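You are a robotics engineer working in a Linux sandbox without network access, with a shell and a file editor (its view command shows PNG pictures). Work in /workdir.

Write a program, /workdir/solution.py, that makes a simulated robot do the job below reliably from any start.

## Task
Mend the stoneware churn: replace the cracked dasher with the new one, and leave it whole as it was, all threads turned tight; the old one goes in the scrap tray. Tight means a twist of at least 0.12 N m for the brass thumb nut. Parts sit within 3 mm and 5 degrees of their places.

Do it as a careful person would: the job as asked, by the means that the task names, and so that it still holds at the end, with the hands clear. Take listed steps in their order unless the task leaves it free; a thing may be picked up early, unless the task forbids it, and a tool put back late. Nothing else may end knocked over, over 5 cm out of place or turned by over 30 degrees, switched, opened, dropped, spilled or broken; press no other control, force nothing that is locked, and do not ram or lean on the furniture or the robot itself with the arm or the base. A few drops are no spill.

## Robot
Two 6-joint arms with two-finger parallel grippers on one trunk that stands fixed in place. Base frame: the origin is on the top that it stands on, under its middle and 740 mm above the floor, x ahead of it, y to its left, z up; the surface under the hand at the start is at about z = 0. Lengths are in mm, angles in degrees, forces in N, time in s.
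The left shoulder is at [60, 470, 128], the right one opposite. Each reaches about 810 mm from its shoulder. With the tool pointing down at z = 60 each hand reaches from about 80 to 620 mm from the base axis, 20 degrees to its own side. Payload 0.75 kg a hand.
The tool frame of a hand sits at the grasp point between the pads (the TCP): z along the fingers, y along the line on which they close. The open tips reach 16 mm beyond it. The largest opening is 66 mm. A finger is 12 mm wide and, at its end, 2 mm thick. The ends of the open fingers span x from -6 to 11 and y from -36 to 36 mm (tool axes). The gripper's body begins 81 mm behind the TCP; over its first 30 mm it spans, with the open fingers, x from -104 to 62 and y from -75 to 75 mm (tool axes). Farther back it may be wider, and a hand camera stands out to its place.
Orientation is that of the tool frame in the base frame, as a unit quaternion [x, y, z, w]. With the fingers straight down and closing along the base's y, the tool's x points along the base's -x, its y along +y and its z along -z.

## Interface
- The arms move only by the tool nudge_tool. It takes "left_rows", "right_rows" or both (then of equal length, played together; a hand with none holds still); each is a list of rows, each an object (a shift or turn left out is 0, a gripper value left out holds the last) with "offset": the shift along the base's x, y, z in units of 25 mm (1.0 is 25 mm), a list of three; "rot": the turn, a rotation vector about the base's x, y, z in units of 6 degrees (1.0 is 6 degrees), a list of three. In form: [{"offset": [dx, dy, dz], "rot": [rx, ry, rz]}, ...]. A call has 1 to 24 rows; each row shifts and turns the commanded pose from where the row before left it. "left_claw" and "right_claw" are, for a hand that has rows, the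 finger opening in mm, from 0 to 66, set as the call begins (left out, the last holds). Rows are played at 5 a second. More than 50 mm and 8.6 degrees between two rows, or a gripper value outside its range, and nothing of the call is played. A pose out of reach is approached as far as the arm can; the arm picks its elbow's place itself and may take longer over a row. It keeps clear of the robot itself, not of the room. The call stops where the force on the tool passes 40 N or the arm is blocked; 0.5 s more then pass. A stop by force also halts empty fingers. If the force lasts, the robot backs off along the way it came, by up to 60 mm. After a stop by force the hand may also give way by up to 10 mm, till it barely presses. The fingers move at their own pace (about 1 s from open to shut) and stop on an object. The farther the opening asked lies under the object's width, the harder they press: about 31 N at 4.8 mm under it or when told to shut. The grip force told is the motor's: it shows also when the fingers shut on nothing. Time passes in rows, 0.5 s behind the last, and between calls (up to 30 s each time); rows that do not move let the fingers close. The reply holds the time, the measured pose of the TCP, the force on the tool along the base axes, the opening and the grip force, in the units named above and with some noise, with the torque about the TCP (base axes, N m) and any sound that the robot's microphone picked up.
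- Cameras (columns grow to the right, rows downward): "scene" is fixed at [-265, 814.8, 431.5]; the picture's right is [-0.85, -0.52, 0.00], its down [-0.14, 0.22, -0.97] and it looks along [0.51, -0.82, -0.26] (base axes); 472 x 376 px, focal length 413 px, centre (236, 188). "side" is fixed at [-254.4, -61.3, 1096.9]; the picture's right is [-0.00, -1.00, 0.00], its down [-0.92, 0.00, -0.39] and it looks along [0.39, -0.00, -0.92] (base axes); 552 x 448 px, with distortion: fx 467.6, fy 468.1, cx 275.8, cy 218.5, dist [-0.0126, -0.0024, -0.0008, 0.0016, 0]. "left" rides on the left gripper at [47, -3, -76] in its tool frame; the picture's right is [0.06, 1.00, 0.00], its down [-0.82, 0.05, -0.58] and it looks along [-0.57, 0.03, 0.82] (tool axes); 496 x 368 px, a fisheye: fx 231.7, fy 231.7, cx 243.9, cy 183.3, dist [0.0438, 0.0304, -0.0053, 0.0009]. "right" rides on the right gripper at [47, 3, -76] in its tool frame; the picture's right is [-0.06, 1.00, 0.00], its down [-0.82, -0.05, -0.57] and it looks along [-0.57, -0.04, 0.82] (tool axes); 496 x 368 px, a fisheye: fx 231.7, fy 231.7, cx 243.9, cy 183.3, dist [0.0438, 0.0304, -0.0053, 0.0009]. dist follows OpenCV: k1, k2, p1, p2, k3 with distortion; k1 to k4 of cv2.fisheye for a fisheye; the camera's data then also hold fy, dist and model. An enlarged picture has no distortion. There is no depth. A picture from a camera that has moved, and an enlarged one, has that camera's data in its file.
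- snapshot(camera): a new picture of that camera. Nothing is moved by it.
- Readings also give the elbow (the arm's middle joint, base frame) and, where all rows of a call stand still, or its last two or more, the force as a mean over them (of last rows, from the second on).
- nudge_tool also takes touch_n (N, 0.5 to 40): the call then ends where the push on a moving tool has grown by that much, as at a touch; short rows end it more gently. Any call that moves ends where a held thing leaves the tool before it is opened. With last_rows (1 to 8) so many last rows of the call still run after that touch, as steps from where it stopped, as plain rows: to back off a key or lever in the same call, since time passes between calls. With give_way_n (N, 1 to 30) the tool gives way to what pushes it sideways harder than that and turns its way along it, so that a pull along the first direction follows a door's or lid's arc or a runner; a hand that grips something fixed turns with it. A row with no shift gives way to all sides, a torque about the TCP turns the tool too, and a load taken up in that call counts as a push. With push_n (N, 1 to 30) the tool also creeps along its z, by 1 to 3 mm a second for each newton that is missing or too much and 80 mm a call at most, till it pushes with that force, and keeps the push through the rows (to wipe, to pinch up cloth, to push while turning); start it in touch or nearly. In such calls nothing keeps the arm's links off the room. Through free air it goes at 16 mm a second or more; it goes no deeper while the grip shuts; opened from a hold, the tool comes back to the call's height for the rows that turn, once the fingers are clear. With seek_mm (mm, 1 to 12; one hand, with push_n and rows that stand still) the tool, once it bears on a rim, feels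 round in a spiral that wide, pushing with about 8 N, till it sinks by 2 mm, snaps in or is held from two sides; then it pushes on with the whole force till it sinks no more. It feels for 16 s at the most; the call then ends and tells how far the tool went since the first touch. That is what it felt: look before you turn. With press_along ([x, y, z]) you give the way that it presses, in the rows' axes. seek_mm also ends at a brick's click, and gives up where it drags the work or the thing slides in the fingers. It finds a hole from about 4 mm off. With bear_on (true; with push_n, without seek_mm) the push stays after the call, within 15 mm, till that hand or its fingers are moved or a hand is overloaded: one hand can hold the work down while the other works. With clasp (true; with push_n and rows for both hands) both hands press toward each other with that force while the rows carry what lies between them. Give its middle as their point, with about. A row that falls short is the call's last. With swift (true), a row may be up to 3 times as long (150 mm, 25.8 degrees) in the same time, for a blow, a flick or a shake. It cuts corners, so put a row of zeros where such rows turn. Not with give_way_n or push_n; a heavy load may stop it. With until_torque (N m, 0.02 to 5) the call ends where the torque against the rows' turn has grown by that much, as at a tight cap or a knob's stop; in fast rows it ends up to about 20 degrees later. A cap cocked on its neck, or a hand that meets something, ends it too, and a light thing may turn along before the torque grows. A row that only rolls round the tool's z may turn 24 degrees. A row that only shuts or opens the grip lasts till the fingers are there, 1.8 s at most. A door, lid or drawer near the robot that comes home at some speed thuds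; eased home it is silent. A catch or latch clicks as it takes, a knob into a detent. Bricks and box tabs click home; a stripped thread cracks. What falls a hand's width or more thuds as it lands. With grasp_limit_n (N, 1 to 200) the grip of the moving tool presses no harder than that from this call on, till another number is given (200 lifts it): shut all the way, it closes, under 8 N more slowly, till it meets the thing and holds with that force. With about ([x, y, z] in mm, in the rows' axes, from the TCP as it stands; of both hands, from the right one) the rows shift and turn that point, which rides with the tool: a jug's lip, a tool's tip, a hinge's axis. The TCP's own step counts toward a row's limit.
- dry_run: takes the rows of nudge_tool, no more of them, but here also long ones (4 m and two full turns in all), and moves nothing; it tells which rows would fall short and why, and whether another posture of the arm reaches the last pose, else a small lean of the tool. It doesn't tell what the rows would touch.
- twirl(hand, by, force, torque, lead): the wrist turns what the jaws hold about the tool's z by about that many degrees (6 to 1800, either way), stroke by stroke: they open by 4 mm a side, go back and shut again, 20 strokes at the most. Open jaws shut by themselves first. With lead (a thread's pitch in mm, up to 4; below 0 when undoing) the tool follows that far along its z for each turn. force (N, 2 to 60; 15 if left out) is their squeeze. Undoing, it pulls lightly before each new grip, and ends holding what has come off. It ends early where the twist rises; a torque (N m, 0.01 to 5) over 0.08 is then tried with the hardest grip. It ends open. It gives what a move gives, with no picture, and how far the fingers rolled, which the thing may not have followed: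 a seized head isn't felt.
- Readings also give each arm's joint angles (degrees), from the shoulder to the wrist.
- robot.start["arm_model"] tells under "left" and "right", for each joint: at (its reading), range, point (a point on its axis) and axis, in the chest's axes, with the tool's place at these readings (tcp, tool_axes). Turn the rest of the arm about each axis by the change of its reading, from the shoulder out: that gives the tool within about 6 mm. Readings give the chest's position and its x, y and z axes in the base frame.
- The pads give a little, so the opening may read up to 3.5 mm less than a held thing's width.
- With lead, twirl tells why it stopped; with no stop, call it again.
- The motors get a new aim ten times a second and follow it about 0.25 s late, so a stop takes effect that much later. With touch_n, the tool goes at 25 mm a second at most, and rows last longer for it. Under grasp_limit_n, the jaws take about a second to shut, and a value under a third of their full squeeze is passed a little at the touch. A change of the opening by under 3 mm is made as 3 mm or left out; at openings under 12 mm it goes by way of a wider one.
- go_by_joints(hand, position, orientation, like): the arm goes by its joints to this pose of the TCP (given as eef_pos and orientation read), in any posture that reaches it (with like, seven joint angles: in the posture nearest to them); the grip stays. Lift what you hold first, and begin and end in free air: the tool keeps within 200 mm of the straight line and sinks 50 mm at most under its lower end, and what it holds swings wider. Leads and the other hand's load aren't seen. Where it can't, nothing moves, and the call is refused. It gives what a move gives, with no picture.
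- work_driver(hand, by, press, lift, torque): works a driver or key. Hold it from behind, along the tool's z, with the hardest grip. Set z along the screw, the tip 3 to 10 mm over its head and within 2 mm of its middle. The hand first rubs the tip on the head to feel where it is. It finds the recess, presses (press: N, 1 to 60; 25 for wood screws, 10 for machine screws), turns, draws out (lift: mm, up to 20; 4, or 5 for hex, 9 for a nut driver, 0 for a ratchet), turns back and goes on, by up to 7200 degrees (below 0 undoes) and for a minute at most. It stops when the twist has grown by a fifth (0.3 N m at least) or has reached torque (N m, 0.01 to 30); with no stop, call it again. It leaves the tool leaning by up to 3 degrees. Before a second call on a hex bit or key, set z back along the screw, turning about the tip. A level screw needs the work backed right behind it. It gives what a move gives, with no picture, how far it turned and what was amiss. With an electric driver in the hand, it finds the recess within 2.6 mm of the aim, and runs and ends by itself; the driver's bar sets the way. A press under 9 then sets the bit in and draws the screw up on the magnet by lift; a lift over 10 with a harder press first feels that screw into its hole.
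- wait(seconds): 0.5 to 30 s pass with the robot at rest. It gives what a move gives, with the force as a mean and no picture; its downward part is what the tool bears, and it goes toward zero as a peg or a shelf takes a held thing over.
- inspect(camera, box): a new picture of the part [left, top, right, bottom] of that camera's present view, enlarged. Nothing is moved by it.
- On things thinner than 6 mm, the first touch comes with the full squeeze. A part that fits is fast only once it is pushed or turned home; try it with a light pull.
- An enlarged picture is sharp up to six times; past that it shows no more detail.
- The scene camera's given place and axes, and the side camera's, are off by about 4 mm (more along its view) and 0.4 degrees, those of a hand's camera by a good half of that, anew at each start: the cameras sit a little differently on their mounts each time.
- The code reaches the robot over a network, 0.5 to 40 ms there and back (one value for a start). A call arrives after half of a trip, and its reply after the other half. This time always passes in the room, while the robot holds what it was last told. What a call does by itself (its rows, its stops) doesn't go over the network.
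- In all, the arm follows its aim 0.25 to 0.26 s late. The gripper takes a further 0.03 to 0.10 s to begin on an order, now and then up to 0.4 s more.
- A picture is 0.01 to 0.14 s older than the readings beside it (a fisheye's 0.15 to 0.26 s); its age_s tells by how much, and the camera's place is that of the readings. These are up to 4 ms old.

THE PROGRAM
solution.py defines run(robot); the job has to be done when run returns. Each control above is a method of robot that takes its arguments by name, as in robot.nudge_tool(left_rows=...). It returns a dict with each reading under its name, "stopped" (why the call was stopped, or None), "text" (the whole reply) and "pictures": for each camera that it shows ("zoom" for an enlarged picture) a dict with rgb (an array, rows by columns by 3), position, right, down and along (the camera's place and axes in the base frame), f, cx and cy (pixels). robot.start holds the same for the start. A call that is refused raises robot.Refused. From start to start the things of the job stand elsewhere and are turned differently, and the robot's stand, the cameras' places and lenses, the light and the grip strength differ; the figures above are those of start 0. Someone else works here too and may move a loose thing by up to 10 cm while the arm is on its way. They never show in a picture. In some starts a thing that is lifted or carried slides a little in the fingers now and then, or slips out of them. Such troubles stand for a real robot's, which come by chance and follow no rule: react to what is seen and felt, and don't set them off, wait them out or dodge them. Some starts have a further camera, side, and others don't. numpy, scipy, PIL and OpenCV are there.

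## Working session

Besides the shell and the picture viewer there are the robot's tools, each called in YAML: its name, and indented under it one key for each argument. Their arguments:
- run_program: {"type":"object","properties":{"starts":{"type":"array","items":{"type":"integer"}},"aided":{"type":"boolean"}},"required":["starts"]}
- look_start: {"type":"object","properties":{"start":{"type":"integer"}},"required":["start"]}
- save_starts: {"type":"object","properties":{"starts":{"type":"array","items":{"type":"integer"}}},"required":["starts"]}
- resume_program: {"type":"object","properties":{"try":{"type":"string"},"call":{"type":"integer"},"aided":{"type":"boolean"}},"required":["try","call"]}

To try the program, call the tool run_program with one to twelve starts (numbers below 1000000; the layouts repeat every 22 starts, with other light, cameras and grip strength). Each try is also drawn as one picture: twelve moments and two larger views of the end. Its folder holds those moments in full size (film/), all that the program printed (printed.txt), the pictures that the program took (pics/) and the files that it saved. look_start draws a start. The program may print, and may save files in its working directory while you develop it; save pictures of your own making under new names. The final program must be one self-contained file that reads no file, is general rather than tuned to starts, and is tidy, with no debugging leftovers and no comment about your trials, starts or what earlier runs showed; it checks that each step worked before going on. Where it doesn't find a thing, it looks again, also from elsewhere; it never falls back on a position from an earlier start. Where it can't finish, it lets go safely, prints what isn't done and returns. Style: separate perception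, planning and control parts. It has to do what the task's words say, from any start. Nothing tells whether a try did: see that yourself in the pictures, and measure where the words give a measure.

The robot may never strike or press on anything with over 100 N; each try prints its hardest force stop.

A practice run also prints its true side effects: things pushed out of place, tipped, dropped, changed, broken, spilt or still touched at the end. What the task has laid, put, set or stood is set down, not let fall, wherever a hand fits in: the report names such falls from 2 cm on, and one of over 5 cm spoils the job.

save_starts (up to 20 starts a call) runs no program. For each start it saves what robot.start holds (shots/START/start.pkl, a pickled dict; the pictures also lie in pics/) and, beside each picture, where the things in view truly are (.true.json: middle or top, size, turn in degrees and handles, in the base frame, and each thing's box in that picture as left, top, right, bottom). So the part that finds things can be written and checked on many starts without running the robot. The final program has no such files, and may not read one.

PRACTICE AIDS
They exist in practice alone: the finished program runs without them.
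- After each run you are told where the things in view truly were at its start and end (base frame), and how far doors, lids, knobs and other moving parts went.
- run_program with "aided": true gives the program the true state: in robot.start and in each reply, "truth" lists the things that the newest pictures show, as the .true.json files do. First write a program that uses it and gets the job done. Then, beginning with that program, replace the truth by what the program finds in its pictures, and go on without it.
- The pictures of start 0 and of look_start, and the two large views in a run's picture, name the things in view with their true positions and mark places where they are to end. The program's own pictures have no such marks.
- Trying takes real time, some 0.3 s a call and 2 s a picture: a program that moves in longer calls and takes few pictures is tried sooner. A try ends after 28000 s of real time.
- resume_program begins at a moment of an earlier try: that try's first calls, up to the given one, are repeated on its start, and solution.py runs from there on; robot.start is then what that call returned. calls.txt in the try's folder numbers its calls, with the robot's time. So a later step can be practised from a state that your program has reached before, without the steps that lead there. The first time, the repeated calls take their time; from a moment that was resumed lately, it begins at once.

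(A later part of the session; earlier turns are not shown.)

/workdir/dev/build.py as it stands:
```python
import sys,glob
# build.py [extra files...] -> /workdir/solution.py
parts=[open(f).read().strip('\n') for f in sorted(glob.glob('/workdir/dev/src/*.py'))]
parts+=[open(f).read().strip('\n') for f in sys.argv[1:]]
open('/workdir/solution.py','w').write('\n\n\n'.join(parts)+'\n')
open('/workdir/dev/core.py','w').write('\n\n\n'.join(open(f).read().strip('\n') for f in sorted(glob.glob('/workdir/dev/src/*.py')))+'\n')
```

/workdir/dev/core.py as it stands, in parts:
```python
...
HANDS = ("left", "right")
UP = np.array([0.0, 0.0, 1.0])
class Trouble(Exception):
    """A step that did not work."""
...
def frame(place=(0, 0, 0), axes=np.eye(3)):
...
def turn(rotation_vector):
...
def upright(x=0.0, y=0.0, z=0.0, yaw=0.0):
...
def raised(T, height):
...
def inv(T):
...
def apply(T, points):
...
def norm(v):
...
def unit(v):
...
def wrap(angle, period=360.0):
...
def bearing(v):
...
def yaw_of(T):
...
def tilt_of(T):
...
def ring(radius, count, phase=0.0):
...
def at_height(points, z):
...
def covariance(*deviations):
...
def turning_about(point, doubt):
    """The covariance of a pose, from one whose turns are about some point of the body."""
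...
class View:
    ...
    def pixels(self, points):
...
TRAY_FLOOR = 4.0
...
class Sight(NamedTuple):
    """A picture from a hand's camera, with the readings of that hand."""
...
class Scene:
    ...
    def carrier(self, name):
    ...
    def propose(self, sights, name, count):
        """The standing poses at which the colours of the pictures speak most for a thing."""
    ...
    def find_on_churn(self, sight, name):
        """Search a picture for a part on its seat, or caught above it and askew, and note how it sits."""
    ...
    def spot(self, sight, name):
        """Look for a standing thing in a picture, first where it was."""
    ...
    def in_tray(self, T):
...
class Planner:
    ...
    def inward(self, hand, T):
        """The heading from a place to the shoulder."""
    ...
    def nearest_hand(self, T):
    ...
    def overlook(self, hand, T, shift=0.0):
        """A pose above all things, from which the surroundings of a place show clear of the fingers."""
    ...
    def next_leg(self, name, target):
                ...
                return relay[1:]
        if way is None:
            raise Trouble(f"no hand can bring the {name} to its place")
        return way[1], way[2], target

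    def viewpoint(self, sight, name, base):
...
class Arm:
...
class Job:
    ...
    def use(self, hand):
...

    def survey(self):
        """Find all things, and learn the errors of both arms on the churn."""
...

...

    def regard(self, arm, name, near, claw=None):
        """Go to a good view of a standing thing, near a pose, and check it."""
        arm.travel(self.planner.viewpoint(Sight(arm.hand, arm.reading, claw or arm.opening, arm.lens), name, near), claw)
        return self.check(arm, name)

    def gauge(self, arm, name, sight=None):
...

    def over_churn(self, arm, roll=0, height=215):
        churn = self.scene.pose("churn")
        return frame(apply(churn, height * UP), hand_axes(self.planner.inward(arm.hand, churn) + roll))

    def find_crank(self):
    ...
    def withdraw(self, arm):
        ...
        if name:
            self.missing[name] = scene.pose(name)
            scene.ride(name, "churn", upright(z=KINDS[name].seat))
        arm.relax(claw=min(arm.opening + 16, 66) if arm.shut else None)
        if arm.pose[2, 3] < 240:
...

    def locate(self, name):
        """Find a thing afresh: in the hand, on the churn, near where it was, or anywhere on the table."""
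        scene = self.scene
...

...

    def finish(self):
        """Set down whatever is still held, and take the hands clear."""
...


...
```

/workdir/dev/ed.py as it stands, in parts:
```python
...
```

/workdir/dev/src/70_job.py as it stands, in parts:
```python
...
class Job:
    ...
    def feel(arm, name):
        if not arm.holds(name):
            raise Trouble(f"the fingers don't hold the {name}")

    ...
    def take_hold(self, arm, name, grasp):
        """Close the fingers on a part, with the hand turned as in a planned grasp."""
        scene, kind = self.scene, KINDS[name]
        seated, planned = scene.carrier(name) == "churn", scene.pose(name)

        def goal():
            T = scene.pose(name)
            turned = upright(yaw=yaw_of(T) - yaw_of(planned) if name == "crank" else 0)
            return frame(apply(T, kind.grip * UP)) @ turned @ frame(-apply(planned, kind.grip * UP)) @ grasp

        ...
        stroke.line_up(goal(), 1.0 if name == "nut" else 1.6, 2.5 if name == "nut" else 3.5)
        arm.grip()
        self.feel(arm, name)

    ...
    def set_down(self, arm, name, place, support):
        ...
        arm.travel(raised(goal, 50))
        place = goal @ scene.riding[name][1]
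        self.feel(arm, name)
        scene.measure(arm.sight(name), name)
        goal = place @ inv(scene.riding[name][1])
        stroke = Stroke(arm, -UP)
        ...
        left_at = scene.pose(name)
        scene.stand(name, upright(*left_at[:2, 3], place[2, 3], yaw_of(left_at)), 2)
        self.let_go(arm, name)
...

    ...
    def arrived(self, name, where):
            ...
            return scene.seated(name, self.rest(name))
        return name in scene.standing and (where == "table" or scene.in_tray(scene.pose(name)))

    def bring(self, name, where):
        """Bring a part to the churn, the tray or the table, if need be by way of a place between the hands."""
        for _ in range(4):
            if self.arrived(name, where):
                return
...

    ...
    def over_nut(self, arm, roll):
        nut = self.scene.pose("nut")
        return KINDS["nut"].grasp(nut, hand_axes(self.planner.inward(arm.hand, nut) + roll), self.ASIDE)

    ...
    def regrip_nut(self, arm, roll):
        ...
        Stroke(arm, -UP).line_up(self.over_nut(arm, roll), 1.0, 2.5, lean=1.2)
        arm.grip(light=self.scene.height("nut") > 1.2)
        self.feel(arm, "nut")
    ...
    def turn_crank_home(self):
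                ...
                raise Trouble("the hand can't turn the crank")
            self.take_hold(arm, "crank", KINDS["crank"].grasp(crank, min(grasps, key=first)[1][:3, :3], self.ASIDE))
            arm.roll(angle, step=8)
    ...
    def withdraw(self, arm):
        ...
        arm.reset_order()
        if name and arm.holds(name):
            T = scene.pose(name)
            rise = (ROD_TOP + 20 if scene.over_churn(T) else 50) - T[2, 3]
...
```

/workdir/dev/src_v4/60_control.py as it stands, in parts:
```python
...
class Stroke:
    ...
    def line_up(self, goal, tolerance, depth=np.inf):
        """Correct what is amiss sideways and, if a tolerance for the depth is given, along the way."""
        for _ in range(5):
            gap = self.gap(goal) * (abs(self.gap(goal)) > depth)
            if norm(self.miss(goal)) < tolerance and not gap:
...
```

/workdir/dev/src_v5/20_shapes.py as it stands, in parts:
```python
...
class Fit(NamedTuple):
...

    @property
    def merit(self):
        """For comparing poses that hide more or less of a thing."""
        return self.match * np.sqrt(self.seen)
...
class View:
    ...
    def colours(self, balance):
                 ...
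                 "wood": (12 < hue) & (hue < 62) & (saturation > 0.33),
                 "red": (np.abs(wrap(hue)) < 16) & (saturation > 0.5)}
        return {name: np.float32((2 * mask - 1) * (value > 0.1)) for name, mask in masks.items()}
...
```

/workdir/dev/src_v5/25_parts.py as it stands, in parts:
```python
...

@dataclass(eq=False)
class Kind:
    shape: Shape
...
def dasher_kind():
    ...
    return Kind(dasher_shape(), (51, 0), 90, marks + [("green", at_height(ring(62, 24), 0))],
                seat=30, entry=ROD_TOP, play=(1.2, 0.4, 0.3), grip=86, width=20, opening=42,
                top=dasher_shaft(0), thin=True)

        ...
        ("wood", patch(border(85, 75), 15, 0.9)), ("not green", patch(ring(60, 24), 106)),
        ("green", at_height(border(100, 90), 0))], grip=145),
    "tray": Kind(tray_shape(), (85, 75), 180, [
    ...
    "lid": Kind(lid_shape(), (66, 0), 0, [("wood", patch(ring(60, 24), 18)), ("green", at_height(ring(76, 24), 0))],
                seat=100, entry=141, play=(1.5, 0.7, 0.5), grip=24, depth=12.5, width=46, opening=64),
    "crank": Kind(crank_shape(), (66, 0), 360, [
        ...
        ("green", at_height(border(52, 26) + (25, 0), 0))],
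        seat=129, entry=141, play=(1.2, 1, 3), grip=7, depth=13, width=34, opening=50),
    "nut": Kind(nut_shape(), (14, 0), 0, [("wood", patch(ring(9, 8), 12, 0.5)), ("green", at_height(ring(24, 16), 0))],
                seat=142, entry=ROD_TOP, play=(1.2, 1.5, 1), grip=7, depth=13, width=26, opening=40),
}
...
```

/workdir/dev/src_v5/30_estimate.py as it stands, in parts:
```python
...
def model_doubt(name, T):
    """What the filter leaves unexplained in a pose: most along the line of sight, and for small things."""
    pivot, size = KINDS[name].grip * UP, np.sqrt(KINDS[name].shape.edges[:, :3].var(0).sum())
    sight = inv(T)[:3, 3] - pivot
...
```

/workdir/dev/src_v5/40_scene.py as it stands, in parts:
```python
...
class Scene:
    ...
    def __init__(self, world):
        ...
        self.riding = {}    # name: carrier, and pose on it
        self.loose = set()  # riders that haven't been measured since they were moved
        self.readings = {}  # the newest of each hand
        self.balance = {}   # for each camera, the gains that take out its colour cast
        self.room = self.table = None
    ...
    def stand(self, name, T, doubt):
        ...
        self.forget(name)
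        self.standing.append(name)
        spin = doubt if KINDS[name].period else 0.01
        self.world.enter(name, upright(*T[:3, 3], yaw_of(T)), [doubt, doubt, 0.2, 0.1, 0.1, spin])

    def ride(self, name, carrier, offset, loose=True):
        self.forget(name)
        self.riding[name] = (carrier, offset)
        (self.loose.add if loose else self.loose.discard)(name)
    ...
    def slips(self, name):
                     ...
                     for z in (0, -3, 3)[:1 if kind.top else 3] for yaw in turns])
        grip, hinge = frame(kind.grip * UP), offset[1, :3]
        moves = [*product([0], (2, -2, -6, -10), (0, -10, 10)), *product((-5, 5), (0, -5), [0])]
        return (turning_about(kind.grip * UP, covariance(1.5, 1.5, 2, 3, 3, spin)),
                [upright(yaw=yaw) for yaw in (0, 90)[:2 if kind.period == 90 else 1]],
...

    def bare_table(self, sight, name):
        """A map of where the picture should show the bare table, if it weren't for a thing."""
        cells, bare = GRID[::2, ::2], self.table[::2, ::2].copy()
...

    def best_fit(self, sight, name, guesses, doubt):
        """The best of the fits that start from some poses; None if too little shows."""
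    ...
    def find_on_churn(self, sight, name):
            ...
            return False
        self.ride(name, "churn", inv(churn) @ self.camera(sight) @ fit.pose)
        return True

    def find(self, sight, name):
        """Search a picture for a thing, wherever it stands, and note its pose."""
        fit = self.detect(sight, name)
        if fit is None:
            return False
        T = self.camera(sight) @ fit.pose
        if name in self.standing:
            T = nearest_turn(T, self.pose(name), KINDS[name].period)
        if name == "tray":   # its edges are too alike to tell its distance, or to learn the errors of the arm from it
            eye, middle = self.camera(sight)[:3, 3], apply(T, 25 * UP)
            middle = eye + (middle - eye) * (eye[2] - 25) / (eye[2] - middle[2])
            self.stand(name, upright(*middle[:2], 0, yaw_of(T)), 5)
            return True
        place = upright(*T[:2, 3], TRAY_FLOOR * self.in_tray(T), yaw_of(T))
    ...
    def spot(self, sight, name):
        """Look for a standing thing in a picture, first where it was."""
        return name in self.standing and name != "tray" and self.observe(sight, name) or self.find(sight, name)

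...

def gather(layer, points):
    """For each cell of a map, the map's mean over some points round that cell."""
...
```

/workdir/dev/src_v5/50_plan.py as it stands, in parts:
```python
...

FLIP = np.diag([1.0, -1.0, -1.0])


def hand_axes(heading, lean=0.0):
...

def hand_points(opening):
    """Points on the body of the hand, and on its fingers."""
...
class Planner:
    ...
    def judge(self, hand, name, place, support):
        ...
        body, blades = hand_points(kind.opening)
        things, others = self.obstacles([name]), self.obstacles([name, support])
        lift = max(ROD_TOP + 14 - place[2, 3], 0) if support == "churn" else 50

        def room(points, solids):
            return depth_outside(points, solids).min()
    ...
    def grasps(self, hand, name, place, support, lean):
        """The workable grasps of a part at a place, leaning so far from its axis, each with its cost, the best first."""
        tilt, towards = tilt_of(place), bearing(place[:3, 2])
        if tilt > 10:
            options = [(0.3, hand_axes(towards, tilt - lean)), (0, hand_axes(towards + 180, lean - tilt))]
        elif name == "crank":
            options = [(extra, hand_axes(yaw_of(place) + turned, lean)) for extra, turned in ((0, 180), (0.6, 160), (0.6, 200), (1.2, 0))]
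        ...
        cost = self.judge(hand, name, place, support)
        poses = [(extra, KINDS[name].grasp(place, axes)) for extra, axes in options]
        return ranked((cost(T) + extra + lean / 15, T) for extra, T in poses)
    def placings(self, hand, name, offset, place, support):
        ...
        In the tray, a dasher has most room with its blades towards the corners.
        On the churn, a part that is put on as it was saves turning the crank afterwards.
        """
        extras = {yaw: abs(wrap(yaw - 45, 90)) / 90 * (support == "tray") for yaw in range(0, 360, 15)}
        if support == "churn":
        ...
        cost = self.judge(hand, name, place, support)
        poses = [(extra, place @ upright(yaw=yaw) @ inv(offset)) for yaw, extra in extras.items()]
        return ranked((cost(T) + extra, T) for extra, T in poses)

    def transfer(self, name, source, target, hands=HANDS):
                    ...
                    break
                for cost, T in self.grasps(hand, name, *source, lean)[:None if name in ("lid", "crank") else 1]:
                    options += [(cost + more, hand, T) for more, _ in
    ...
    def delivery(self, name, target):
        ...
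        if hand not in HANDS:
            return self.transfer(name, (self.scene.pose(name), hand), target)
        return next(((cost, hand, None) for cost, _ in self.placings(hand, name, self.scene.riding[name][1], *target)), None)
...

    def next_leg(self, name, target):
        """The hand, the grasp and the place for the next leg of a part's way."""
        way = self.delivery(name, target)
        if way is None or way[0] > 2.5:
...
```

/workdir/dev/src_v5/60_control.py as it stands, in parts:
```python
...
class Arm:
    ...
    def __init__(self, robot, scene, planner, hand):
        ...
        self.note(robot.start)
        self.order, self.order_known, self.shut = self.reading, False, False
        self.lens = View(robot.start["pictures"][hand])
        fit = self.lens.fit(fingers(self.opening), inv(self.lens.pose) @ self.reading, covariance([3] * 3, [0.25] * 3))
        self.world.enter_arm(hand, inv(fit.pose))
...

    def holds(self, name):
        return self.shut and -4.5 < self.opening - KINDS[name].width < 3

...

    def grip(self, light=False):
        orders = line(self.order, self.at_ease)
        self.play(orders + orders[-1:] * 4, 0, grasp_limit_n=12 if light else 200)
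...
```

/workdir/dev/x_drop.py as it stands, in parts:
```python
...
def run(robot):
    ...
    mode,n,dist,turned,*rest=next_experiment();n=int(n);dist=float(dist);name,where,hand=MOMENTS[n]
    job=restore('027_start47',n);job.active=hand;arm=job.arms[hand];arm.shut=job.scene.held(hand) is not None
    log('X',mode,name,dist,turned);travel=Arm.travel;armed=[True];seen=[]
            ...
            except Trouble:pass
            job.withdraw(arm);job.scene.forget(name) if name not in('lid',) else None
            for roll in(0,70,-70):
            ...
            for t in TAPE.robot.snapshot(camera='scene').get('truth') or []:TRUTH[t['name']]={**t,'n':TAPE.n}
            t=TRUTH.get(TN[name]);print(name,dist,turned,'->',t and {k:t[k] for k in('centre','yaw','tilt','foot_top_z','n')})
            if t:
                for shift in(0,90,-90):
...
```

View /workdir/view/a.png

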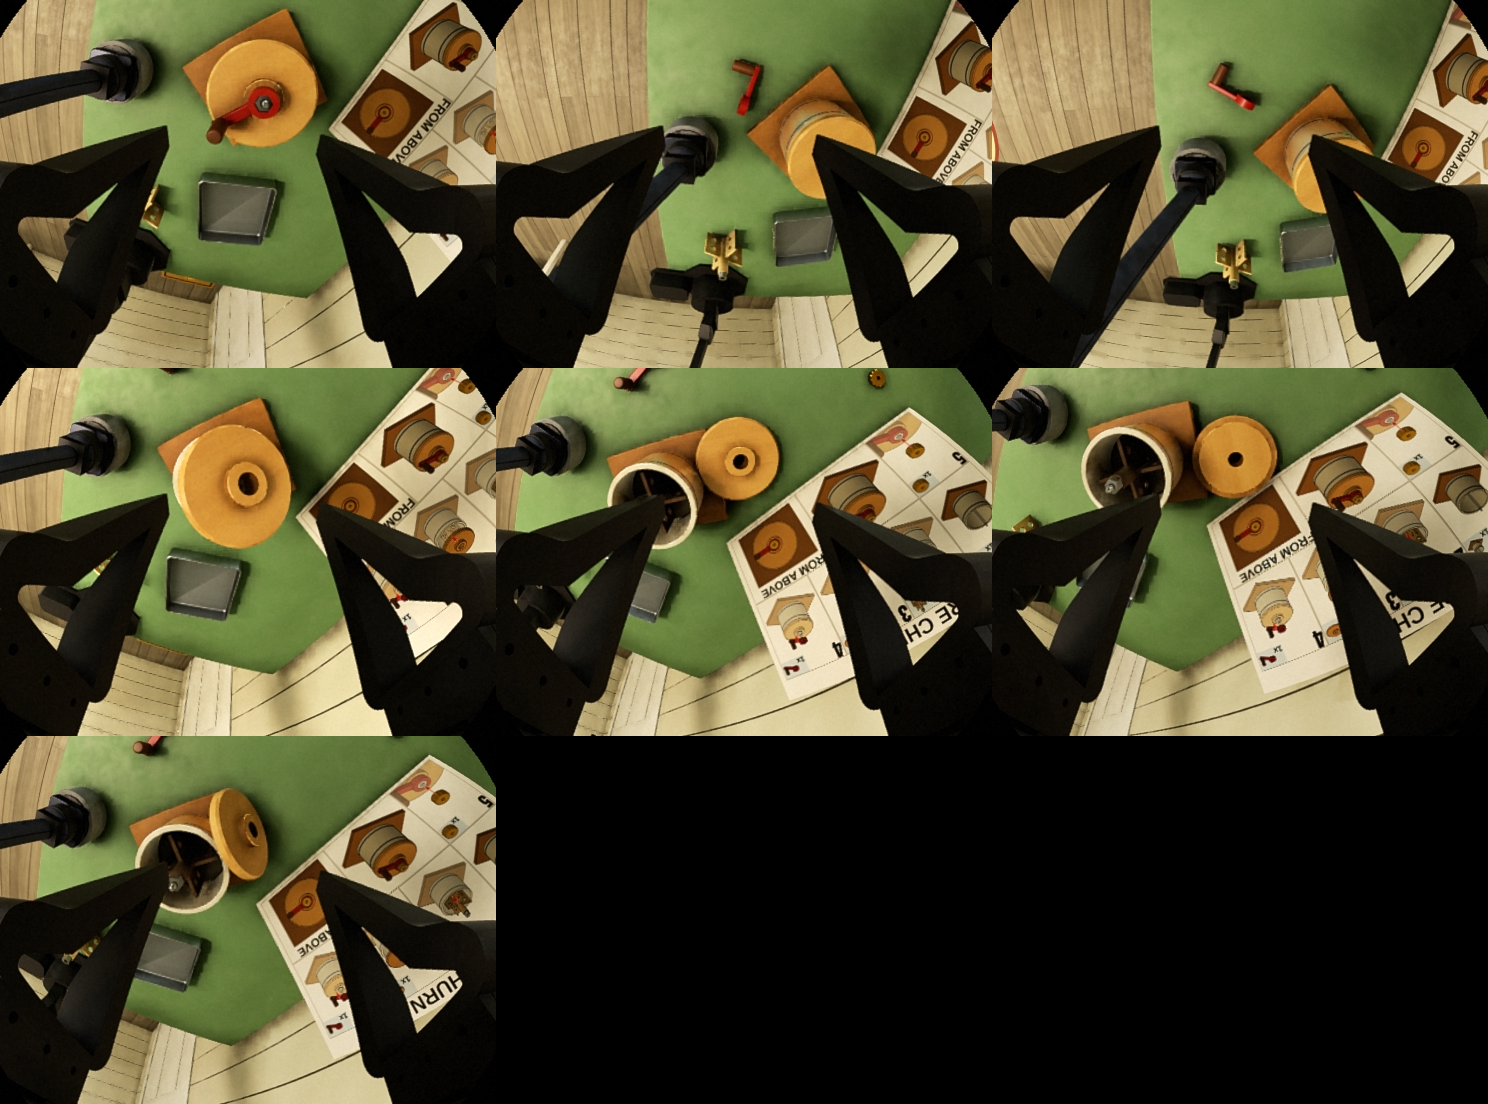

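```bash
cd /workdir/dev; cp -r src src_v6; cat > e2.py <<'E'
from ed import sub
sub('src/20_shapes.py',
('''                 "red": (np.abs(wrap(hue)) < 16) & (saturation > 0.5)}''','''                 "brass": (24 < hue) & (hue < 62) & (saturation > 0.88),
                 "red": (np.abs(wrap(hue)) < 16) & (saturation > 0.5)}'''))
sub('src/25_parts.py',
(('''@dataclass(eq=False)
class Kind:''','''    @property
    def radius'''),'''class Hold(NamedTuple):
    """Where the fingers take a part."""
    point: tuple
    width: float
    depth: float   # how far the point lies beyond the TCP

    def grasp(self, T, axes, aside=2.0):
        """The tool pose with these axes that has the point between its pads, a little aside, where they are wider."""
        return frame(apply(T, self.point), axes) @ frame((-aside, 0, -self.depth))


@dataclass(eq=False)
class Kind:
    shape: Shape
    half: tuple           # half its length and width; a width of 0 stands for a circle
    period: float         # the turn after which it looks about the same; 0 if round
    marks: list           # colours, and level patches of points where they show
    hold: Hold = Hold((0, 0, 0), 0, 0)
    opening: float = 0.0
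    seat: float = 0.0     # height of its foot in the churn
    entry: float = 0.0    # height of its foot where it begins to go over what holds it there
    play: tuple = ()      # how far it may be off there: sideways, in height and in tilt
    top: Shape = None     # what shows of it in the churn, if not all
    thin: bool = False    # whether its marks are narrower than a cell of the map
    colour: str = "wood"
    rescue: Hold = None   # for when it has tipped over, if not the usual one
    tilts: int = 90       # the most tilt at which it is looked for after a fall
    steady: int = 30      # the most tilt from which it surely drops back on its foot

    @property
    def middle(self):
        return self.shape.edges[:, :3].mean(0)

    @property
    def size(self):
        return np.sqrt(self.shape.edges[:, :3].var(0).sum())

'''),
('''                seat=30, entry=ROD_TOP, play=(1.2, 0.4, 0.3), grip=86, width=20, opening=42,
                top=dasher_shaft(0), thin=True)''','''                Hold((0, 0, 86), 20, 0), 42, seat=30, entry=ROD_TOP, play=(1.2, 0.4, 0.3),
                top=dasher_shaft(0), thin=True, tilts=120)'''),
('''at_height(border(100, 90), 0))], grip=145),''','''at_height(border(100, 90), 0))], Hold((0, 0, 145), 0, 0)),'''),
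('''                seat=100, entry=141, play=(1.5, 0.7, 0.5), grip=24, depth=12.5, width=46, opening=64),''','''                Hold((0, 0, 24), 46, 12.5), 64, seat=100, entry=141, play=(1.5, 0.7, 0.5)),'''),
('''        seat=129, entry=141, play=(1.2, 1, 3), grip=7, depth=13, width=34, opening=50),''','''        Hold((0, 0, 7), 34, 13), 50, seat=129, entry=141, play=(1.2, 1, 3),
        colour="red", rescue=Hold((56, 0, 27), 17.8, 11), tilts=120),'''),
('''                seat=142, entry=ROD_TOP, play=(1.2, 1.5, 1), grip=7, depth=13, width=26, opening=40),''','''                Hold((0, 0, 7), 26, 13), 40, seat=142, entry=ROD_TOP, play=(1.2, 1.5, 1),
                colour="brass", rescue=Hold((0, 0, 6), 26, 10), steady=45),'''),
)
sub('src/30_estimate.py',
('''    pivot, size = KINDS[name].grip * UP, np.sqrt(KINDS[name].shape.edges[:, :3].var(0).sum())''','''    pivot, size = KINDS[name].hold.point, KINDS[name].size'''))
sub('src/40_scene.py',
('''        self.loose = set()  # riders that haven't been measured since they were moved
''','''        self.loose = set()  # riders that haven't been measured since they were moved
        self.fallen = set()  # parts that lie anyhow, until they have been stood up again
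'''),
('''        self.standing.append(name)
        spin''','''        self.standing.append(name)
        self.fallen.discard(name)
        spin'''),
('''    def ride(self, name, carrier, offset, loose=True):
        self.forget(name)
''','''    def lie(self, name, T):
        """Note a part as fallen, very roughly at this pose."""
        self.stand(name, T, 50)
        self.fallen.add(name)
        self.world.enter(name, T, [30] * 5 + [30 if KINDS[name].period else 0.01])

    def hold(self, name):
        kind = KINDS[name]
        return name in self.fallen and tilt_of(self.pose(name)) > 10 and kind.rescue or kind.hold

    def ride(self, name, carrier, offset, loose=True):
        self.forget(name)
'''),
('''        grip, hinge = frame(kind.grip * UP), offset[1, :3]''','''        grip, hinge = frame(self.hold(name).point), offset[1, :3]'''),
('''turning_about(kind.grip * UP, covariance''','''turning_about(grip[:3, 3], covariance'''),
('''    def bare_table(self, sight, name):
        """A map of where the picture should show the bare table, if it weren't for a thing."""''','''    def bare_table(self, sight, name):
        """A map of where the picture should show the bare table, if it weren't for a thing and its riders."""'''),
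('''    def best_fit(self''','''    def traces(self, sights, name, count):
        """Where a fallen part may be, by its colour: on the table, or on top of the churn."""
        kind, near = KINDS[name], norm(GRID - self.pose("churn")[:2, 3]) < 60
        disc, heights = patch(ring(0.8 * kind.size, 12), 0, 0.2), np.array([0, 118]) + 0.6 * kind.size
        scores = np.zeros((2, *near.shape))
        for sight in sights:
            layer = np.maximum(self.colours(sight)[kind.colour], 0)
            bare = self.bare_table(sight, name if kind.colour == "wood" else "churn")
            scores[0] += gather(self.evidence(sight, layer, heights[0], bare), disc) * self.table * ~near
            scores[1] += gather(self.evidence(sight, layer, heights[1]), disc) * near
        places = []
        while len(places) < count and scores.max() > 0.15:
            k, i, j = np.unravel_index(scores.argmax(), scores.shape)
            places.append(frame(np.r_[GRID[i, j], heights[k]] - kind.middle))
            scores[k, norm(GRID - GRID[i, j]) < 1.5 * kind.size] = 0
        return places

    def best_fit(self'''),
('''        self.ride(name, "churn", inv(churn) @ self.camera(sight) @ fit.pose)
        return True
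''','''        self.ride(name, "churn", inv(churn) @ self.camera(sight) @ fit.pose)
        self.fallen.discard(name)
        return True

    def find_fallen(self, sight, name):
        """Search a picture for a part that lies in any way near its noted place, and note its pose."""
        kind = KINDS[name]
        middle = apply(self.pose(name), kind.middle)
        guesses = [frame(middle) @ T @ frame(-kind.middle) for T in attitudes(kind.tilts, kind.period)]
        doubt = turning_about(kind.middle, covariance([0.3 * kind.size] * 3, 9, 9, 9 if kind.period else 0.01))
        fit = self.best_fit(sight, name, guesses, doubt)
        if fit is None or not fit.sure:
            return False
        self.lie(name, self.camera(sight) @ fit.pose)
        return self.observe(sight, name)
'''),
('''        return name in self.standing and name != "tray" and self.observe(sight, name) or self.find(sight, name)''',
'''        return (name in self.standing and name != "tray" and self.observe(sight, name)
                or name not in self.fallen and self.find(sight, name))'''),
('''def gather(layer''','''def attitudes(most_tilt, period, step=30):
    """Evenly spread turns of a body that looks the same after some turn about its axis."""
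    return [upright(yaw=towards) @ frame(axes=turn((0, tilt, 0))) @ upright(yaw=spin)
            for tilt in range(0, most_tilt + 1, step) for spin in range(0, max(period, 1), step)
            for towards in np.linspace(0, 360, int(360 / step * np.sin(np.radians(tilt))) + 1, endpoint=False)]


def gather(layer'''),
)
sub('src/50_plan.py',
('''        things, others = self.obstacles([name]), self.obstacles([name, support])
''','''        things, others = self.obstacles([name]), self.obstacles([name, support])
        if support == ANYTHING:
            things, others = self.obstacles(), ROBOT.solids
'''),
('''FLIP = np.diag([1.0, -1.0, -1.0])
''','''FLIP = np.diag([1.0, -1.0, -1.0])
ANYTHING = "anything"   # the support of a fallen part
'''),
('''        """The workable grasps of a part at a place, leaning so far from its axis, each with its cost, the best first."""
        tilt, towards = tilt_of(place), bearing(place[:3, 2])
        if tilt > 10:
            options = [(0.3, hand_axes(towards, tilt - lean)), (0, hand_axes(towards + 180, lean - tilt))]
''','''        """The workable grasps of a part at a place, with some lean, each with its cost, the best first."""
        tilt, towards = tilt_of(place), bearing(place[:3, 2])
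        if tilt > 10:
            pitch = 1.5 * lean if support == ANYTHING else tilt - lean
            options = [(0.3, hand_axes(towards, pitch)), (0, hand_axes(towards + 180, -pitch))]
'''),
('''        poses = [(extra, KINDS[name].grasp(place, axes)) for extra, axes in options]''','''        hold = self.scene.hold(name) if support == ANYTHING else KINDS[name].hold
        poses = [(extra, hold.grasp(place, axes)) for extra, axes in options]'''),
('''        On the churn, a part that is put on as it was saves turning the crank afterwards.
''','''        On the churn, a part that is put on as it was saves turning the crank afterwards.
        A part that was picked up lying may be let go aslant, on the edge of its foot.
'''),
('''        poses = [(extra, place @ upright(yaw=yaw) @ inv(offset)) for yaw, extra in extras.items()]
''','''        slants = range(0, KINDS[name].steady + 1, 15) if name in self.scene.fallen else [0]
        poses = [(extra + slant / 20, place @ upright(yaw=yaw) @ aslant(name, offset, slant) @ inv(offset))
                 for yaw, extra in extras.items() for slant in slants]
'''),
('''def hand_points(opening):''','''def aslant(name, offset, angle):
    """The pose of a held part that is tipped on the edge of its foot, so that the hand leans less."""
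    T = frame(axes=turn(angle * unit(np.cross(UP, offset[2, :3]))))
    return raised(T, max(0, -apply(T, KINDS[name].shape.edges[:, :3])[:, 2].min()))


def hand_points(opening):'''),
('''[:None if name in ("lid", "crank") else 1]:''','''[:None if name in ("lid", "crank") or source[1] == ANYTHING else 1]:'''),
('''            return self.transfer(name, (self.scene.pose(name), hand), target)''','''            return self.transfer(name, (self.scene.pose(name), ANYTHING if name in self.scene.fallen else hand), target)'''),
('''    def next_leg(self, name, target):
        """The hand, the grasp and the place for the next leg of a part's way."""
''','''    def righting(self, name):
        """The hand, the grasp and the place with which a fallen part is best stood on the table."""
        spots, room = self.free_spots(name, 15)
        costs, options = norm(spots - self.scene.pose(name)[:2, 3]) / 400 + np.maximum(60 - room, 0) / 30, []
        while costs.min() < min(options, default=[20], key=first)[0] and len(options) < 8:
            k = costs.argmin()
            stop = (upright(*spots[k]), None)
            way = self.delivery(name, stop)
            options += [(way[0] + costs[k], *way[1:], stop)] if way else []
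            costs[norm(spots - spots[k]) < 90] = np.inf
        if not options:
            raise Trouble(f"no hand can stand the {name} up")
        return min(options, key=first)[1:]

    def next_leg(self, name, target):
        """The hand, the grasp and the place for the next leg of a part's way."""
        if name in self.scene.fallen:
            return self.righting(name)
'''),
)
sub('src/60_control.py',
('''self.reading, False, False
''','''self.reading, False, False
        self.width = 0.0   # of what the fingers were last shut on
'''),
('''    def holds(self, name):
        return self.shut and -4.5 < self.opening - KINDS[name].width < 3''','''    @property
    def holds(self):
        return self.shut and -4.5 < self.opening - self.width < 3'''),
('''    def grip(self, light=False):
        orders = line(self.order, self.at_ease)''','''    def grip(self, hold, light=False):
        orders, self.width = line(self.order, self.at_ease), hold.width'''),
)
sub('src/70_job.py',
('''        if not arm.holds(name):
            raise Trouble(f"the fingers don't''','''        if not arm.holds:
            raise Trouble(f"the fingers don't'''),
('''        scene, kind = self.scene, KINDS[name]
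        seated, planned''','''        scene, kind, hold = self.scene, KINDS[name], self.scene.hold(name)
        seated, planned'''),
('''            turned = upright(yaw=yaw_of(T) - yaw_of(planned) if name == "crank" else 0)
            return frame(apply(T, kind.grip * UP)) @ turned @ frame(-apply(planned, kind.grip * UP)) @ grasp''',
'''            turned = upright(yaw=yaw_of(T @ inv(planned)) if name in ("crank", *scene.fallen) else 0)
            return frame(apply(T, hold.point)) @ turned @ frame(-apply(planned, hold.point)) @ grasp'''),
('''        arm.grip()
        self.feel(arm, name)''','''        arm.grip(hold)
        self.feel(arm, name)'''),
('''        place = goal @ scene.riding[name][1]
        self.feel(arm, name)
        scene.measure(arm.sight(name), name)
        goal = place @ inv(scene.riding[name][1])''','''        landing = goal @ scene.riding[name][1]
        self.feel(arm, name)
        scene.measure(arm.sight(name), name)
        goal = landing @ inv(scene.riding[name][1])'''),
('''yaw_of(left_at)), 2)''','''yaw_of(left_at)), 2 + tilt_of(landing) / 5)'''),
('''        return name in scene.standing and (where''','''        return name in scene.standing and name not in scene.fallen and (where'''),
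('''        for _ in range(4):
            if self.arrived''','''        for _ in range(5):
            if self.arrived'''),
('''KINDS["nut"].grasp(''','''KINDS["nut"].hold.grasp('''),
('''arm.grip(light=''','''arm.grip(KINDS["nut"].hold, light='''),
('''                arm.grip()
''','''                arm.grip(KINDS["nut"].hold)
'''),
('''KINDS["crank"].grasp(''','''KINDS["crank"].hold.grasp('''),
('''        if name and arm.holds(name):
            T =''','''        if name and arm.holds:
            T ='''),
('''            if name and arm.holds(name):
                self.bring''','''            if name and arm.holds:
                self.bring'''),
)
E
python e2.py && python build.py && grep -n "\.grip\b\|\.width\|\.depth" src/*.py | cut -c1-140; cat mock.py | head -30
```

```text
src/25_parts.py:112:        return frame(apply(T, self.point), axes) @ frame((-aside, 0, -self.depth))
src/60_control.py:19:        self.width = 0.0   # of what the fingers were last shut on
src/60_control.py:69:        return self.shut and -4.5 < self.opening - self.width < 3
src/60_control.py:77:        orders, self.width = line(self.order, self.at_ease), hold.width
src/70_job.py:154:        arm.grip(hold)
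src/70_job.py:306:        arm.grip(KINDS["nut"].hold, light=self.scene.height("nut") > 1.2)
src/70_job.py:320:                arm.grip(KINDS["nut"].hold)
# mock.py layouts... : runs the job's logic on a crude arm with blind (always right) vision
import sys,pickle,time,traceback
import core
from core import *
from lay import tr
from t_fric import tape
from tape_lib import _unpack
np.set_printoptions(precision=1,suppress=True,linewidth=200)
START=_unpack(tape('012_start0')[0][2])
TN={'churn':'stoneware churn','tray':'scrap tray','new dasher':'new dasher','leaflet':'leaflet'}
class Mock:
    class Refused(Exception):pass
    def __init__(s):
        s.start=START;s.L={h:Linkage(START,h) for h in HANDS};s.t=0;s.n=0;s.pics=0
        s.q={h:frame(START[h+'_eef_pos'],Rotation.from_quat(START[h+'_orientation']).as_matrix()) for h in HANDS};s.C=dict(s.q);s.op={h:66. for h in HANDS};s.nut=0.;s.tz=0;s.fz=0
    def reply(s,stopped=None):
        s.n+=1;r={'stopped':stopped,'t':s.t,'text':''}
        for h in HANDS:r.update({h+'_eef_pos':s.q[h][:3,3].tolist(),h+'_orientation':Rotation.from_matrix(s.q[h][:3,:3]).as_quat().tolist(),h+'_opening':s.op[h],h+'_force':[0,0,s.fz],h+'_wrist_torque':[0,0,s.tz],h+'_joint angles':[0]*7})
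        return r
    def settle(s,h):
        L=s.L[h];m,w=L.slack(s.C[h]);e=wrap(L.angles(s.C[h])-L.angles(s.q[h]));s.q[h]=L.bent(s.C[h],-np.clip(e,m-w,m+w))
    def go_by_joints(s,hand,position,orientation,like):
        s.C[hand]=frame(position,Rotation.from_quat(orientation).as_matrix());s.settle(hand);s.t+=1;return s.reply()
    def nudge_tool(s,**k):
        h='left' if 'left_rows' in k else 'right';rows=k[h+'_rows'];assert 1<=len(rows)<=24;sc=JOB.scene;s.t+=.5;stopped=None;s.fz=0
        if h+'_claw' in k:
            c=k[h+'_claw'];s.op[h]=c;s.tz=0
            if c<1:
                for n in sc.names():
                    if KINDS[n].width and norm(apply(sc.pose(n),KINDS[n].grip*UP)-apply(s.q[h],KINDS[n].depth*UP))<5:s.op[h]=KINDS[n].width-.7
```

```bash
cd /workdir/dev; cat > e3.py <<'E'
from ed import sub
sub('src/50_plan.py',
('''        if way is None:
            raise Trouble(f"no hand can bring the {name} to its place")
''','''        if way is None and name in self.scene.standing:   # it may be wedged in among other things
            self.scene.fallen.add(name)
            return self.righting(name)
        if way is None:
            raise Trouble(f"no hand can bring the {name} to its place")
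'''))
sub('src/70_job.py',
('''    def regard(self, arm, name, near, claw=None):
        """Go to a good view of a standing thing, near a pose, and check it."""
        arm.travel(self.planner.viewpoint(Sight(arm.hand, arm.reading, claw or arm.opening, arm.lens), name, near), claw)
        return self.check(arm, name)
''','''    def face(self, arm, name, near, claw=None):
        """Go to a good view of a standing thing, near a pose."""
        arm.travel(self.planner.viewpoint(Sight(arm.hand, arm.reading, claw or arm.opening, arm.lens), name, near), claw)

    def regard(self, arm, name, near, claw=None):
        self.face(arm, name, near, claw)
        return self.check(arm, name)
'''),
('''    def over_churn(self, arm, roll=0, height=215):
        churn = self.scene.pose("churn")
        return frame(apply(churn, height * UP), hand_axes(self.planner.inward(arm.hand, churn) + roll))
''','''    def over(self, arm, point, roll):
        return frame(point, hand_axes(self.planner.inward(arm.hand, frame(point)) + roll))

    def over_churn(self, arm, roll=0, height=215):
        return self.over(arm, apply(self.scene.pose("churn"), height * UP), roll)
'''),
('''            self.missing[name] = scene.pose(name)
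            scene.ride(name, "churn", upright(z=KINDS[name].seat))
''','''            self.missing[name] = scene.pose(name)
            scene.forget(name)
'''),
(('''        """Find a thing afresh:''','''    def finish(self):'''),'''        """Find a thing afresh: in the hand, near where it was, or anywhere on the table."""
        scene = self.scene
        if scene.carrier(name) in HANDS:
            if not scene.measure(self.arms[scene.carrier(name)].sight(name), name):
                self.bring(name, "table")
            return
        last = self.missing[name] if name in self.missing else self.missing.setdefault(name, scene.pose(name))
        if KINDS[name].seat:
            self.hunt(name, last)
            del self.missing[name]
            return
        try:
            self.search(name, [last])
        except Trouble:
            self.search(name, scene.propose(self.look_round(), name, 3))

    def hunt(self, name, last):
        """Find a part that may have fallen: back on the rod, or lying in any way."""
        scene, sights = self.scene, []
        if scene.over_churn(last):
            arm = self.churn_arm()
            for roll in (0, 70, -70):
                scene.ride(name, "churn", upright(z=KINDS[name].seat))
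                self.face(arm, "churn", self.over_churn(arm, roll, 215 if name in ("nut", "crank") else 260), 66)
                sights.append(arm.sight())
                scene.spot(sights[-1], "churn")
                if scene.find_on_churn(sights[-1], name) and scene.measure(arm.sight(name), name):
                    return
        scene.forget(name)
        for look in (lambda: sights or self.look_at(last), self.look_round):
            if any(self.make_out(name, place) for place in scene.traces(look(), name, 3)):
                return
        raise Trouble(f"the {name} isn't to be seen")

    def make_out(self, name, place):
        """Look closely, from two sides, for a part that may lie at a place. Tells whether it is there."""
        scene, kind, arm = self.scene, KINDS[name], self.use(self.planner.nearest_hand(place))
        scene.lie(name, place)
        found = 0
        for roll in (0, 80, -80):
            self.face(arm, name, self.over(arm, apply(scene.pose(name), kind.middle) + (30 + 2 * kind.size) * UP, roll), 66)
            sight = arm.sight()
            scene.observe(sight, "churn")
            found = found + 1 if found and scene.observe(sight, name) else scene.find_fallen(sight, name)
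            if found == 2:
                scene.settle(name)
                return True
        scene.forget(name)
        return False

'''),
('''    def survey(self):''','''    def look_at(self, place):
        """Pictures of the table round a place."""
        arm, sights = self.use(self.planner.nearest_hand(place)), []
        for shift in (-90, 90):
            arm.travel(self.planner.overlook(arm.hand, place, shift), claw=66)
            sights.append(arm.sight())
        return sights

    def survey(self):'''),
)
sub('src/40_scene.py',
('''    def hold(self, name):''','''    def settle(self, name):
        """Note a fallen part as standing, if it does."""
        T = self.pose(name)
        floor = TRAY_FLOOR * self.in_tray(T)
        if tilt_of(T) < 5 and abs(T[2, 3] - floor) < 6:
            self.stand(name, upright(*T[:2, 3], floor, yaw_of(T)), 3)

    def hold(self, name):'''))
E
python e3.py && python build.py; cat > t_fall.py <<'E'
import sys,time,glob
from st import *
from t_m import pics
np.set_printoptions(precision=1,suppress=True,linewidth=200)
TN={'nut':'brass thumb nut','crank':'red churn crank','lid':'wooden churn lid','old dasher':'cracked dasher','new dasher':'new dasher'}
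MID={'nut':(0,0,6),'crank':(24,0,21),'lid':(0,0,14),'old dasher':(0,0,55.5),'new dasher':(0,0,55.5)}
for r,name,n in [(r,'nut',84) for r in range(28,34)]+[(r,'crank',110) for r in(36,37,38)]+[(r,'lid',135) for r in range(39,43)]:
    if sys.argv[1:] and str(r) not in sys.argv[1:]:continue
    run='%03d_start47'%r;sc=after('027_start47',n);sc.forget(name);P=pics(run);S=[sight(run,k,sc) for k in P]
    t=truth(run,len(tape(run))-1)[TN[name]];print(run,name,t['centre'],t['yaw'],t['tilt'])
    for s in S[:3]:sc.readings[s.hand]=s.reading;sc.observe(s,'churn')
    t0=time.time();pl=sc.traces(S[:3],name,3);print('  traces',[apply(p,KINDS[name].middle) for p in pl],'%.1fs'%(time.time()-t0))
    for s in S[:2]:
        if not pl:break
        sc.lie(name,pl[0]);t0=time.time();ok=sc.find_fallen(s,name);T=sc.pose(name);print('  ',ok,apply(T,MID[name]),'yaw %.0f tilt %.0f'%(yaw_of(T),tilt_of(T)),'%.1fs'%(time.time()-t0),end=' ')
        if ok:print([sc.observe(x,name) for x in S[2:4]],apply(sc.pose(name),MID[name]),'tilt %.0f'%tilt_of(sc.pose(name)),end='')
        print()
E
export OMP_NUM_THREADS=1 OPENBLAS_NUM_THREADS=1; python -c "
from core import *
for n,k in KINDS.items():print(n,k.middle.round(),round(k.size),len(attitudes(k.tilts,k.period)))"; python t_fall.py
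```

```text
churn [-0. -0. 86.] 83 186
tray [ 0. -0. 18.] 94 186
leaflet [  0.  -0. 107.] 210 186
new dasher [-0. -0. 57.] 53 126
old dasher [-0. -0. 57.] 53 126
lid [-0.  0. 18.] 54 31
crank [24. -0. 13.] 33 504
nut [0. 0. 9.] 11 31
028_start47 nut [243.0, 60.0, 131.0] 109.0 90
  traces [array([250. ,  55. , 124.9]), array([300. ,  75. ,   6.9]), array([320. ,  65. ,   6.9])] 0.4s
   False [244.4  53.8 121.4] yaw 98 tilt 63 0.6s 
   True [238.9  55.4 116.6] yaw 18 tilt 87 0.6s [np.True_, np.True_] [234.5  53.4 130.7] tilt 91
029_start47 nut [248.0, 81.0, 124.0] -175.0 180
  traces [array([255. ,  80. , 124.9]), array([295. ,  85. ,   6.9]), array([275. ,  80. ,   6.9])] 0.2s
   True [252.6  78.1 128.6] yaw 127 tilt 99 0.5s [np.True_, np.True_] [256.9  75.8 116.9] tilt 102
   True [252.4  81.1 119.4] yaw 180 tilt 30 0.5s [np.True_, np.True_] [250.6  79.1 128.6] tilt 23
030_start47 nut [239.0, 68.0, 130.0] 101.0 30
  traces [array([245. ,  70. , 124.9]), array([290. ,  90. ,   6.9]), array([300. ,  75. ,   6.9])] 0.2s
   False [248.   66.9 125.2] yaw 139 tilt 87 0.6s 
   True [258.2  68.9 134.2] yaw 27 tilt 74 0.5s [np.True_, False] [267.5  72.9 113.4] tilt 72
031_start47 nut [252.0, 80.0, 124.0] 93.0 0
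  traces [array([250. ,  75. , 124.9]), array([295. ,  85. ,   6.9]), array([275. ,  70. ,   6.9])] 0.2s
   True [254.2  78.6 131.2] yaw -1 tilt 15 0.7s [np.True_, np.True_] [252.3  77.6 129. ] tilt 15
   True [254.3  77.3 122.1] yaw -154 tilt 105 0.7s [np.True_, np.True_] [255.8  78.4 120.8] tilt 106
032_start47 nut [388.0, 184.0, 14.0] 163.0 129
  traces [array([320. ,  65. ,   6.9]), array([205. ,  10. , 124.9]), array([310. ,  50. ,   6.9])] 0.3s
   False [320.   65.    3.6] yaw 0 tilt 0 0.0s 
   False [320.   65.    3.6] yaw 0 tilt 0 0.0s 
033_start47 nut [292.0, 123.0, 6.0] 59.0 0
  traces [array([320. ,  65. ,   6.9]), array([205. ,  10. , 124.9]), array([310. ,  50. ,   6.9])] 0.3s
   False [320.   65.    3.6] yaw 0 tilt 0 0.0s 
   False [320.   65.    3.6] yaw 0 tilt 0 0.0s 
036_start47 crank [77.0, 111.0, 13.0] 78.0 90
  traces [array([90. , 90. , 19.6]), array([110. , 135. ,  19.6])] 0.3s
   False [70.8 95.2 24.9] yaw 72 tilt 87 6.9s 
   False [89.7 90.  27.7] yaw 0 tilt 0 1.1s 
037_start47 crank [60.0, 149.0, 13.0] 155.0 90
  traces [array([ 80. , 125. ,  19.6])] 0.3s
   False [ 79.7 125.   27.7] yaw 0 tilt 0 1.8s 
   False [ 79.7 125.   27.7] yaw 0 tilt 0 0.4s 
038_start47 crank [168.0, 196.0, 21.0] -116.0 0
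  traces [array([180. , 200. ,  19.6])] 0.3s
   False [179.7 200.   27.7] yaw 0 tilt 0 0.2s 
   True [171.5 198.7  15.8] yaw -117 tilt 1 8.5s [np.True_, np.True_] [172.3 196.8  18.9] tilt 0
039_start47 lid [230.0, 71.0, 152.0] -128.0 38
  traces [array([240. ,  45. , 150.1]), array([160. ,  60. , 150.1]), array([320. ,  -5. ,  32.1])] 0.6s
   False [240.   45.  146.6] yaw 0 tilt 0 0.8s 
   False [240.   45.  146.6] yaw 0 tilt 0 0.9s 
040_start47 lid [281.0, 162.0, 25.0] -133.0 11
  traces [array([235. , 100. , 150.1]), array([210. ,  20. , 150.1]), array([310. , 135. ,  32.1])] 0.7s
   False [235.  100.  146.6] yaw 0 tilt 0 1.0s 
   False [235.  100.  146.6] yaw 0 tilt 0 1.0s 
041_start47 lid [323.0, 148.0, 16.0] -37.0 174
  traces [array([250. ,  90. , 150.1]), array([335. , 125. ,  32.1]), array([210. ,  20. , 150.1])] 0.7s
   False [250.   90.  146.6] yaw 0 tilt 0 1.2s 
   False [250.   90.  146.6] yaw 0 tilt 0 1.1s 
042_start47 lid [262.0, 132.0, 64.0] -101.0 69
  traces [array([240. ,  95. , 150.1]), array([210. ,  20. , 150.1]), array([300. , 120. ,  32.1])] 0.8s
   False [240.   95.  146.6] yaw 0 tilt 0 1.1s 
   False [240.   95.  146.6] yaw 0 tilt 0 1.1s 
```

```bash
cd /workdir/dev; python - <<'E'
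from ed import sub
sub('x_drop.py',
(('''            job.withdraw(arm);job.scene.forget''','''        else:
            print(name'''),'''            job.withdraw(arm);sc=job.scene;last=job.missing[name]
            if sc.over_churn(last):
                arm=job.churn_arm()
                for roll in(0,70,-70):
                    job.face(arm,'churn',job.over_churn(arm,roll,215 if name in('nut','crank') else 260),66);s=arm.sight();sc.observe(s,'churn')
            else:job.look_at(last)
            for t in TAPE.robot.snapshot(camera='scene').get('truth') or []:TRUTH[t['name']]={**t,'n':TAPE.n}
            t=TRUTH.get(TN[name]);print(name,dist,turned,'->',t and {k:t[k] for k in('centre','yaw','tilt','n')});log('X close')
            if t:
                kind=KINDS[name];c=np.array(t['centre']);place=frame(c-kind.middle);sc.lie(name,place);arm=job.use(job.planner.nearest_hand(place))
                for roll in(0,80,-80):
                    job.face(arm,name,job.over(arm,c+(30+2*kind.size)*UP,roll),66);s=arm.sight();sc.observe(s,'churn')
                    if name=='nut':
                        u=arm.lens.pixels(apply(inv(sc.camera(s)),c));TAPE.inspect(camera=arm.hand,box=np.clip(np.r_[u-(90,67),u+(90,67)],0,[496,368]*2).tolist())
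'''))
E
python build.py dbg.py tape.py x_drop.py; printf 'look 84 3 0\nlook 84 12 0\nlook 84 25 0\nlook 84 70 0\nlook 110 45 0\nlook 110 70 0\nlook 135 6 0\nlook 135 20 0\nlook 135 100 0\nlook 167 6 0\nlook 167 70 0\n' > drop_queue.txt
```

```text
(no output)
```

resume_program:
  try: "027_start47"
  call: 84
  aided: true

```text
start 47: the program ran to its end; ended at 179 s after 5 calls; force stops 0; side effects: none; picture: runs/047_start47/film.png
truly, at the start (base frame, mm): stoneware churn middle [216.0, 49.0, 77.0], turned -130.0 degrees; new dasher middle [81.0, -260.0, 56.0], turned 62.0 degrees; wooden churn lid middle [216.0, 49.0, 114.0], turned -130.0 degrees; red churn crank middle [199.0, 28.0, 149.0], turned -130.0 degrees; brass thumb nut middle [216.0, 49.0, 148.0], turned -130.0 degrees; crock scrap top [272.0, -216.0, 4.0], turned -77.0 degrees; scrap tray middle [272.0, -216.0, 18.0], turned -77.0 degrees; leaflet middle [495.0, 211.0, 133.0], turned -99.0 degrees
truly, at the end (base frame, mm): stoneware churn middle [216.0, 49.0, 77.0], turned -130.0 degrees; new dasher middle [81.0, -260.0, 56.0], turned 62.0 degrees; wooden churn lid middle [216.0, 49.0, 114.0], turned -130.0 degrees; red churn crank middle [199.0, 27.0, 149.0], turned -129.0 degrees; brass thumb nut middle [268.0, 43.0, 124.0], turned 60.0 degrees; cracked dasher middle [216.0, 49.0, 86.0], turned -129.0 degrees; crock scrap top [272.0, -216.0, 4.0], turned -77.0 degrees; leaflet middle [495.0, 211.0, 133.0], turned -99.0 degrees; scrap tray middle [272.0, -216.0, 18.0], turned -77.0 degrees
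KeyError: 'nut'
```

```bash
cd /workdir/dev; sed -i "s/arm.shut=job.scene.held(hand) is not None/arm.shut=job.scene.held(hand) is not None;arm.width=KINDS[name].hold.width/" x_drop.py; python build.py dbg.py tape.py x_drop.py; printf 'look 84 3 0\nlook 84 12 0\nlook 84 25 0\nlook 84 70 0\nlook 110 45 0\nlook 110 70 0\nlook 135 6 0\nlook 135 20 0\nlook 135 100 0\nlook 167 6 0\nlook 167 70 0\n' > drop_queue.txt
```

```text
(no output)
```

resume_program:
  try: "027_start47"
  call: 84
  aided: true

```text
start 47: the program ran to its end; ended at 212 s after 25 calls; force stops 0; side effects: none; picture: runs/048_start47/film.png
truly, at the start (base frame, mm): stoneware churn middle [216.0, 49.0, 77.0], turned -130.0 degrees; new dasher middle [81.0, -260.0, 56.0], turned 62.0 degrees; wooden churn lid middle [216.0, 49.0, 114.0], turned -130.0 degrees; red churn crank middle [199.0, 28.0, 149.0], turned -130.0 degrees; brass thumb nut middle [216.0, 49.0, 148.0], turned -130.0 degrees; crock scrap top [272.0, -216.0, 4.0], turned -77.0 degrees; scrap tray middle [272.0, -216.0, 18.0], turned -77.0 degrees; leaflet middle [495.0, 211.0, 133.0], turned -99.0 degrees
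truly, at the end (base frame, mm): stoneware churn middle [216.0, 49.0, 77.0], turned -130.0 degrees; new dasher middle [81.0, -260.0, 56.0], turned 62.0 degrees; wooden churn lid middle [216.0, 49.0, 114.0], turned -130.0 degrees; red churn crank middle [199.0, 28.0, 149.0], turned -129.0 degrees; brass thumb nut middle [245.0, 58.0, 132.0], turned 109.0 degrees; cracked dasher middle [216.0, 49.0, 86.0], turned -129.0 degrees; crock scrap top [272.0, -216.0, 4.0], turned -77.0 degrees; leaflet middle [495.0, 211.0, 133.0], turned -99.0 degrees; scrap tray middle [272.0, -216.0, 18.0], turned -77.0 degrees
nut 3.0 0 -> {'centre': [245.0, 58.0, 132.0], 'yaw': 109.0, 'tilt': 90, 'n': 14}
```

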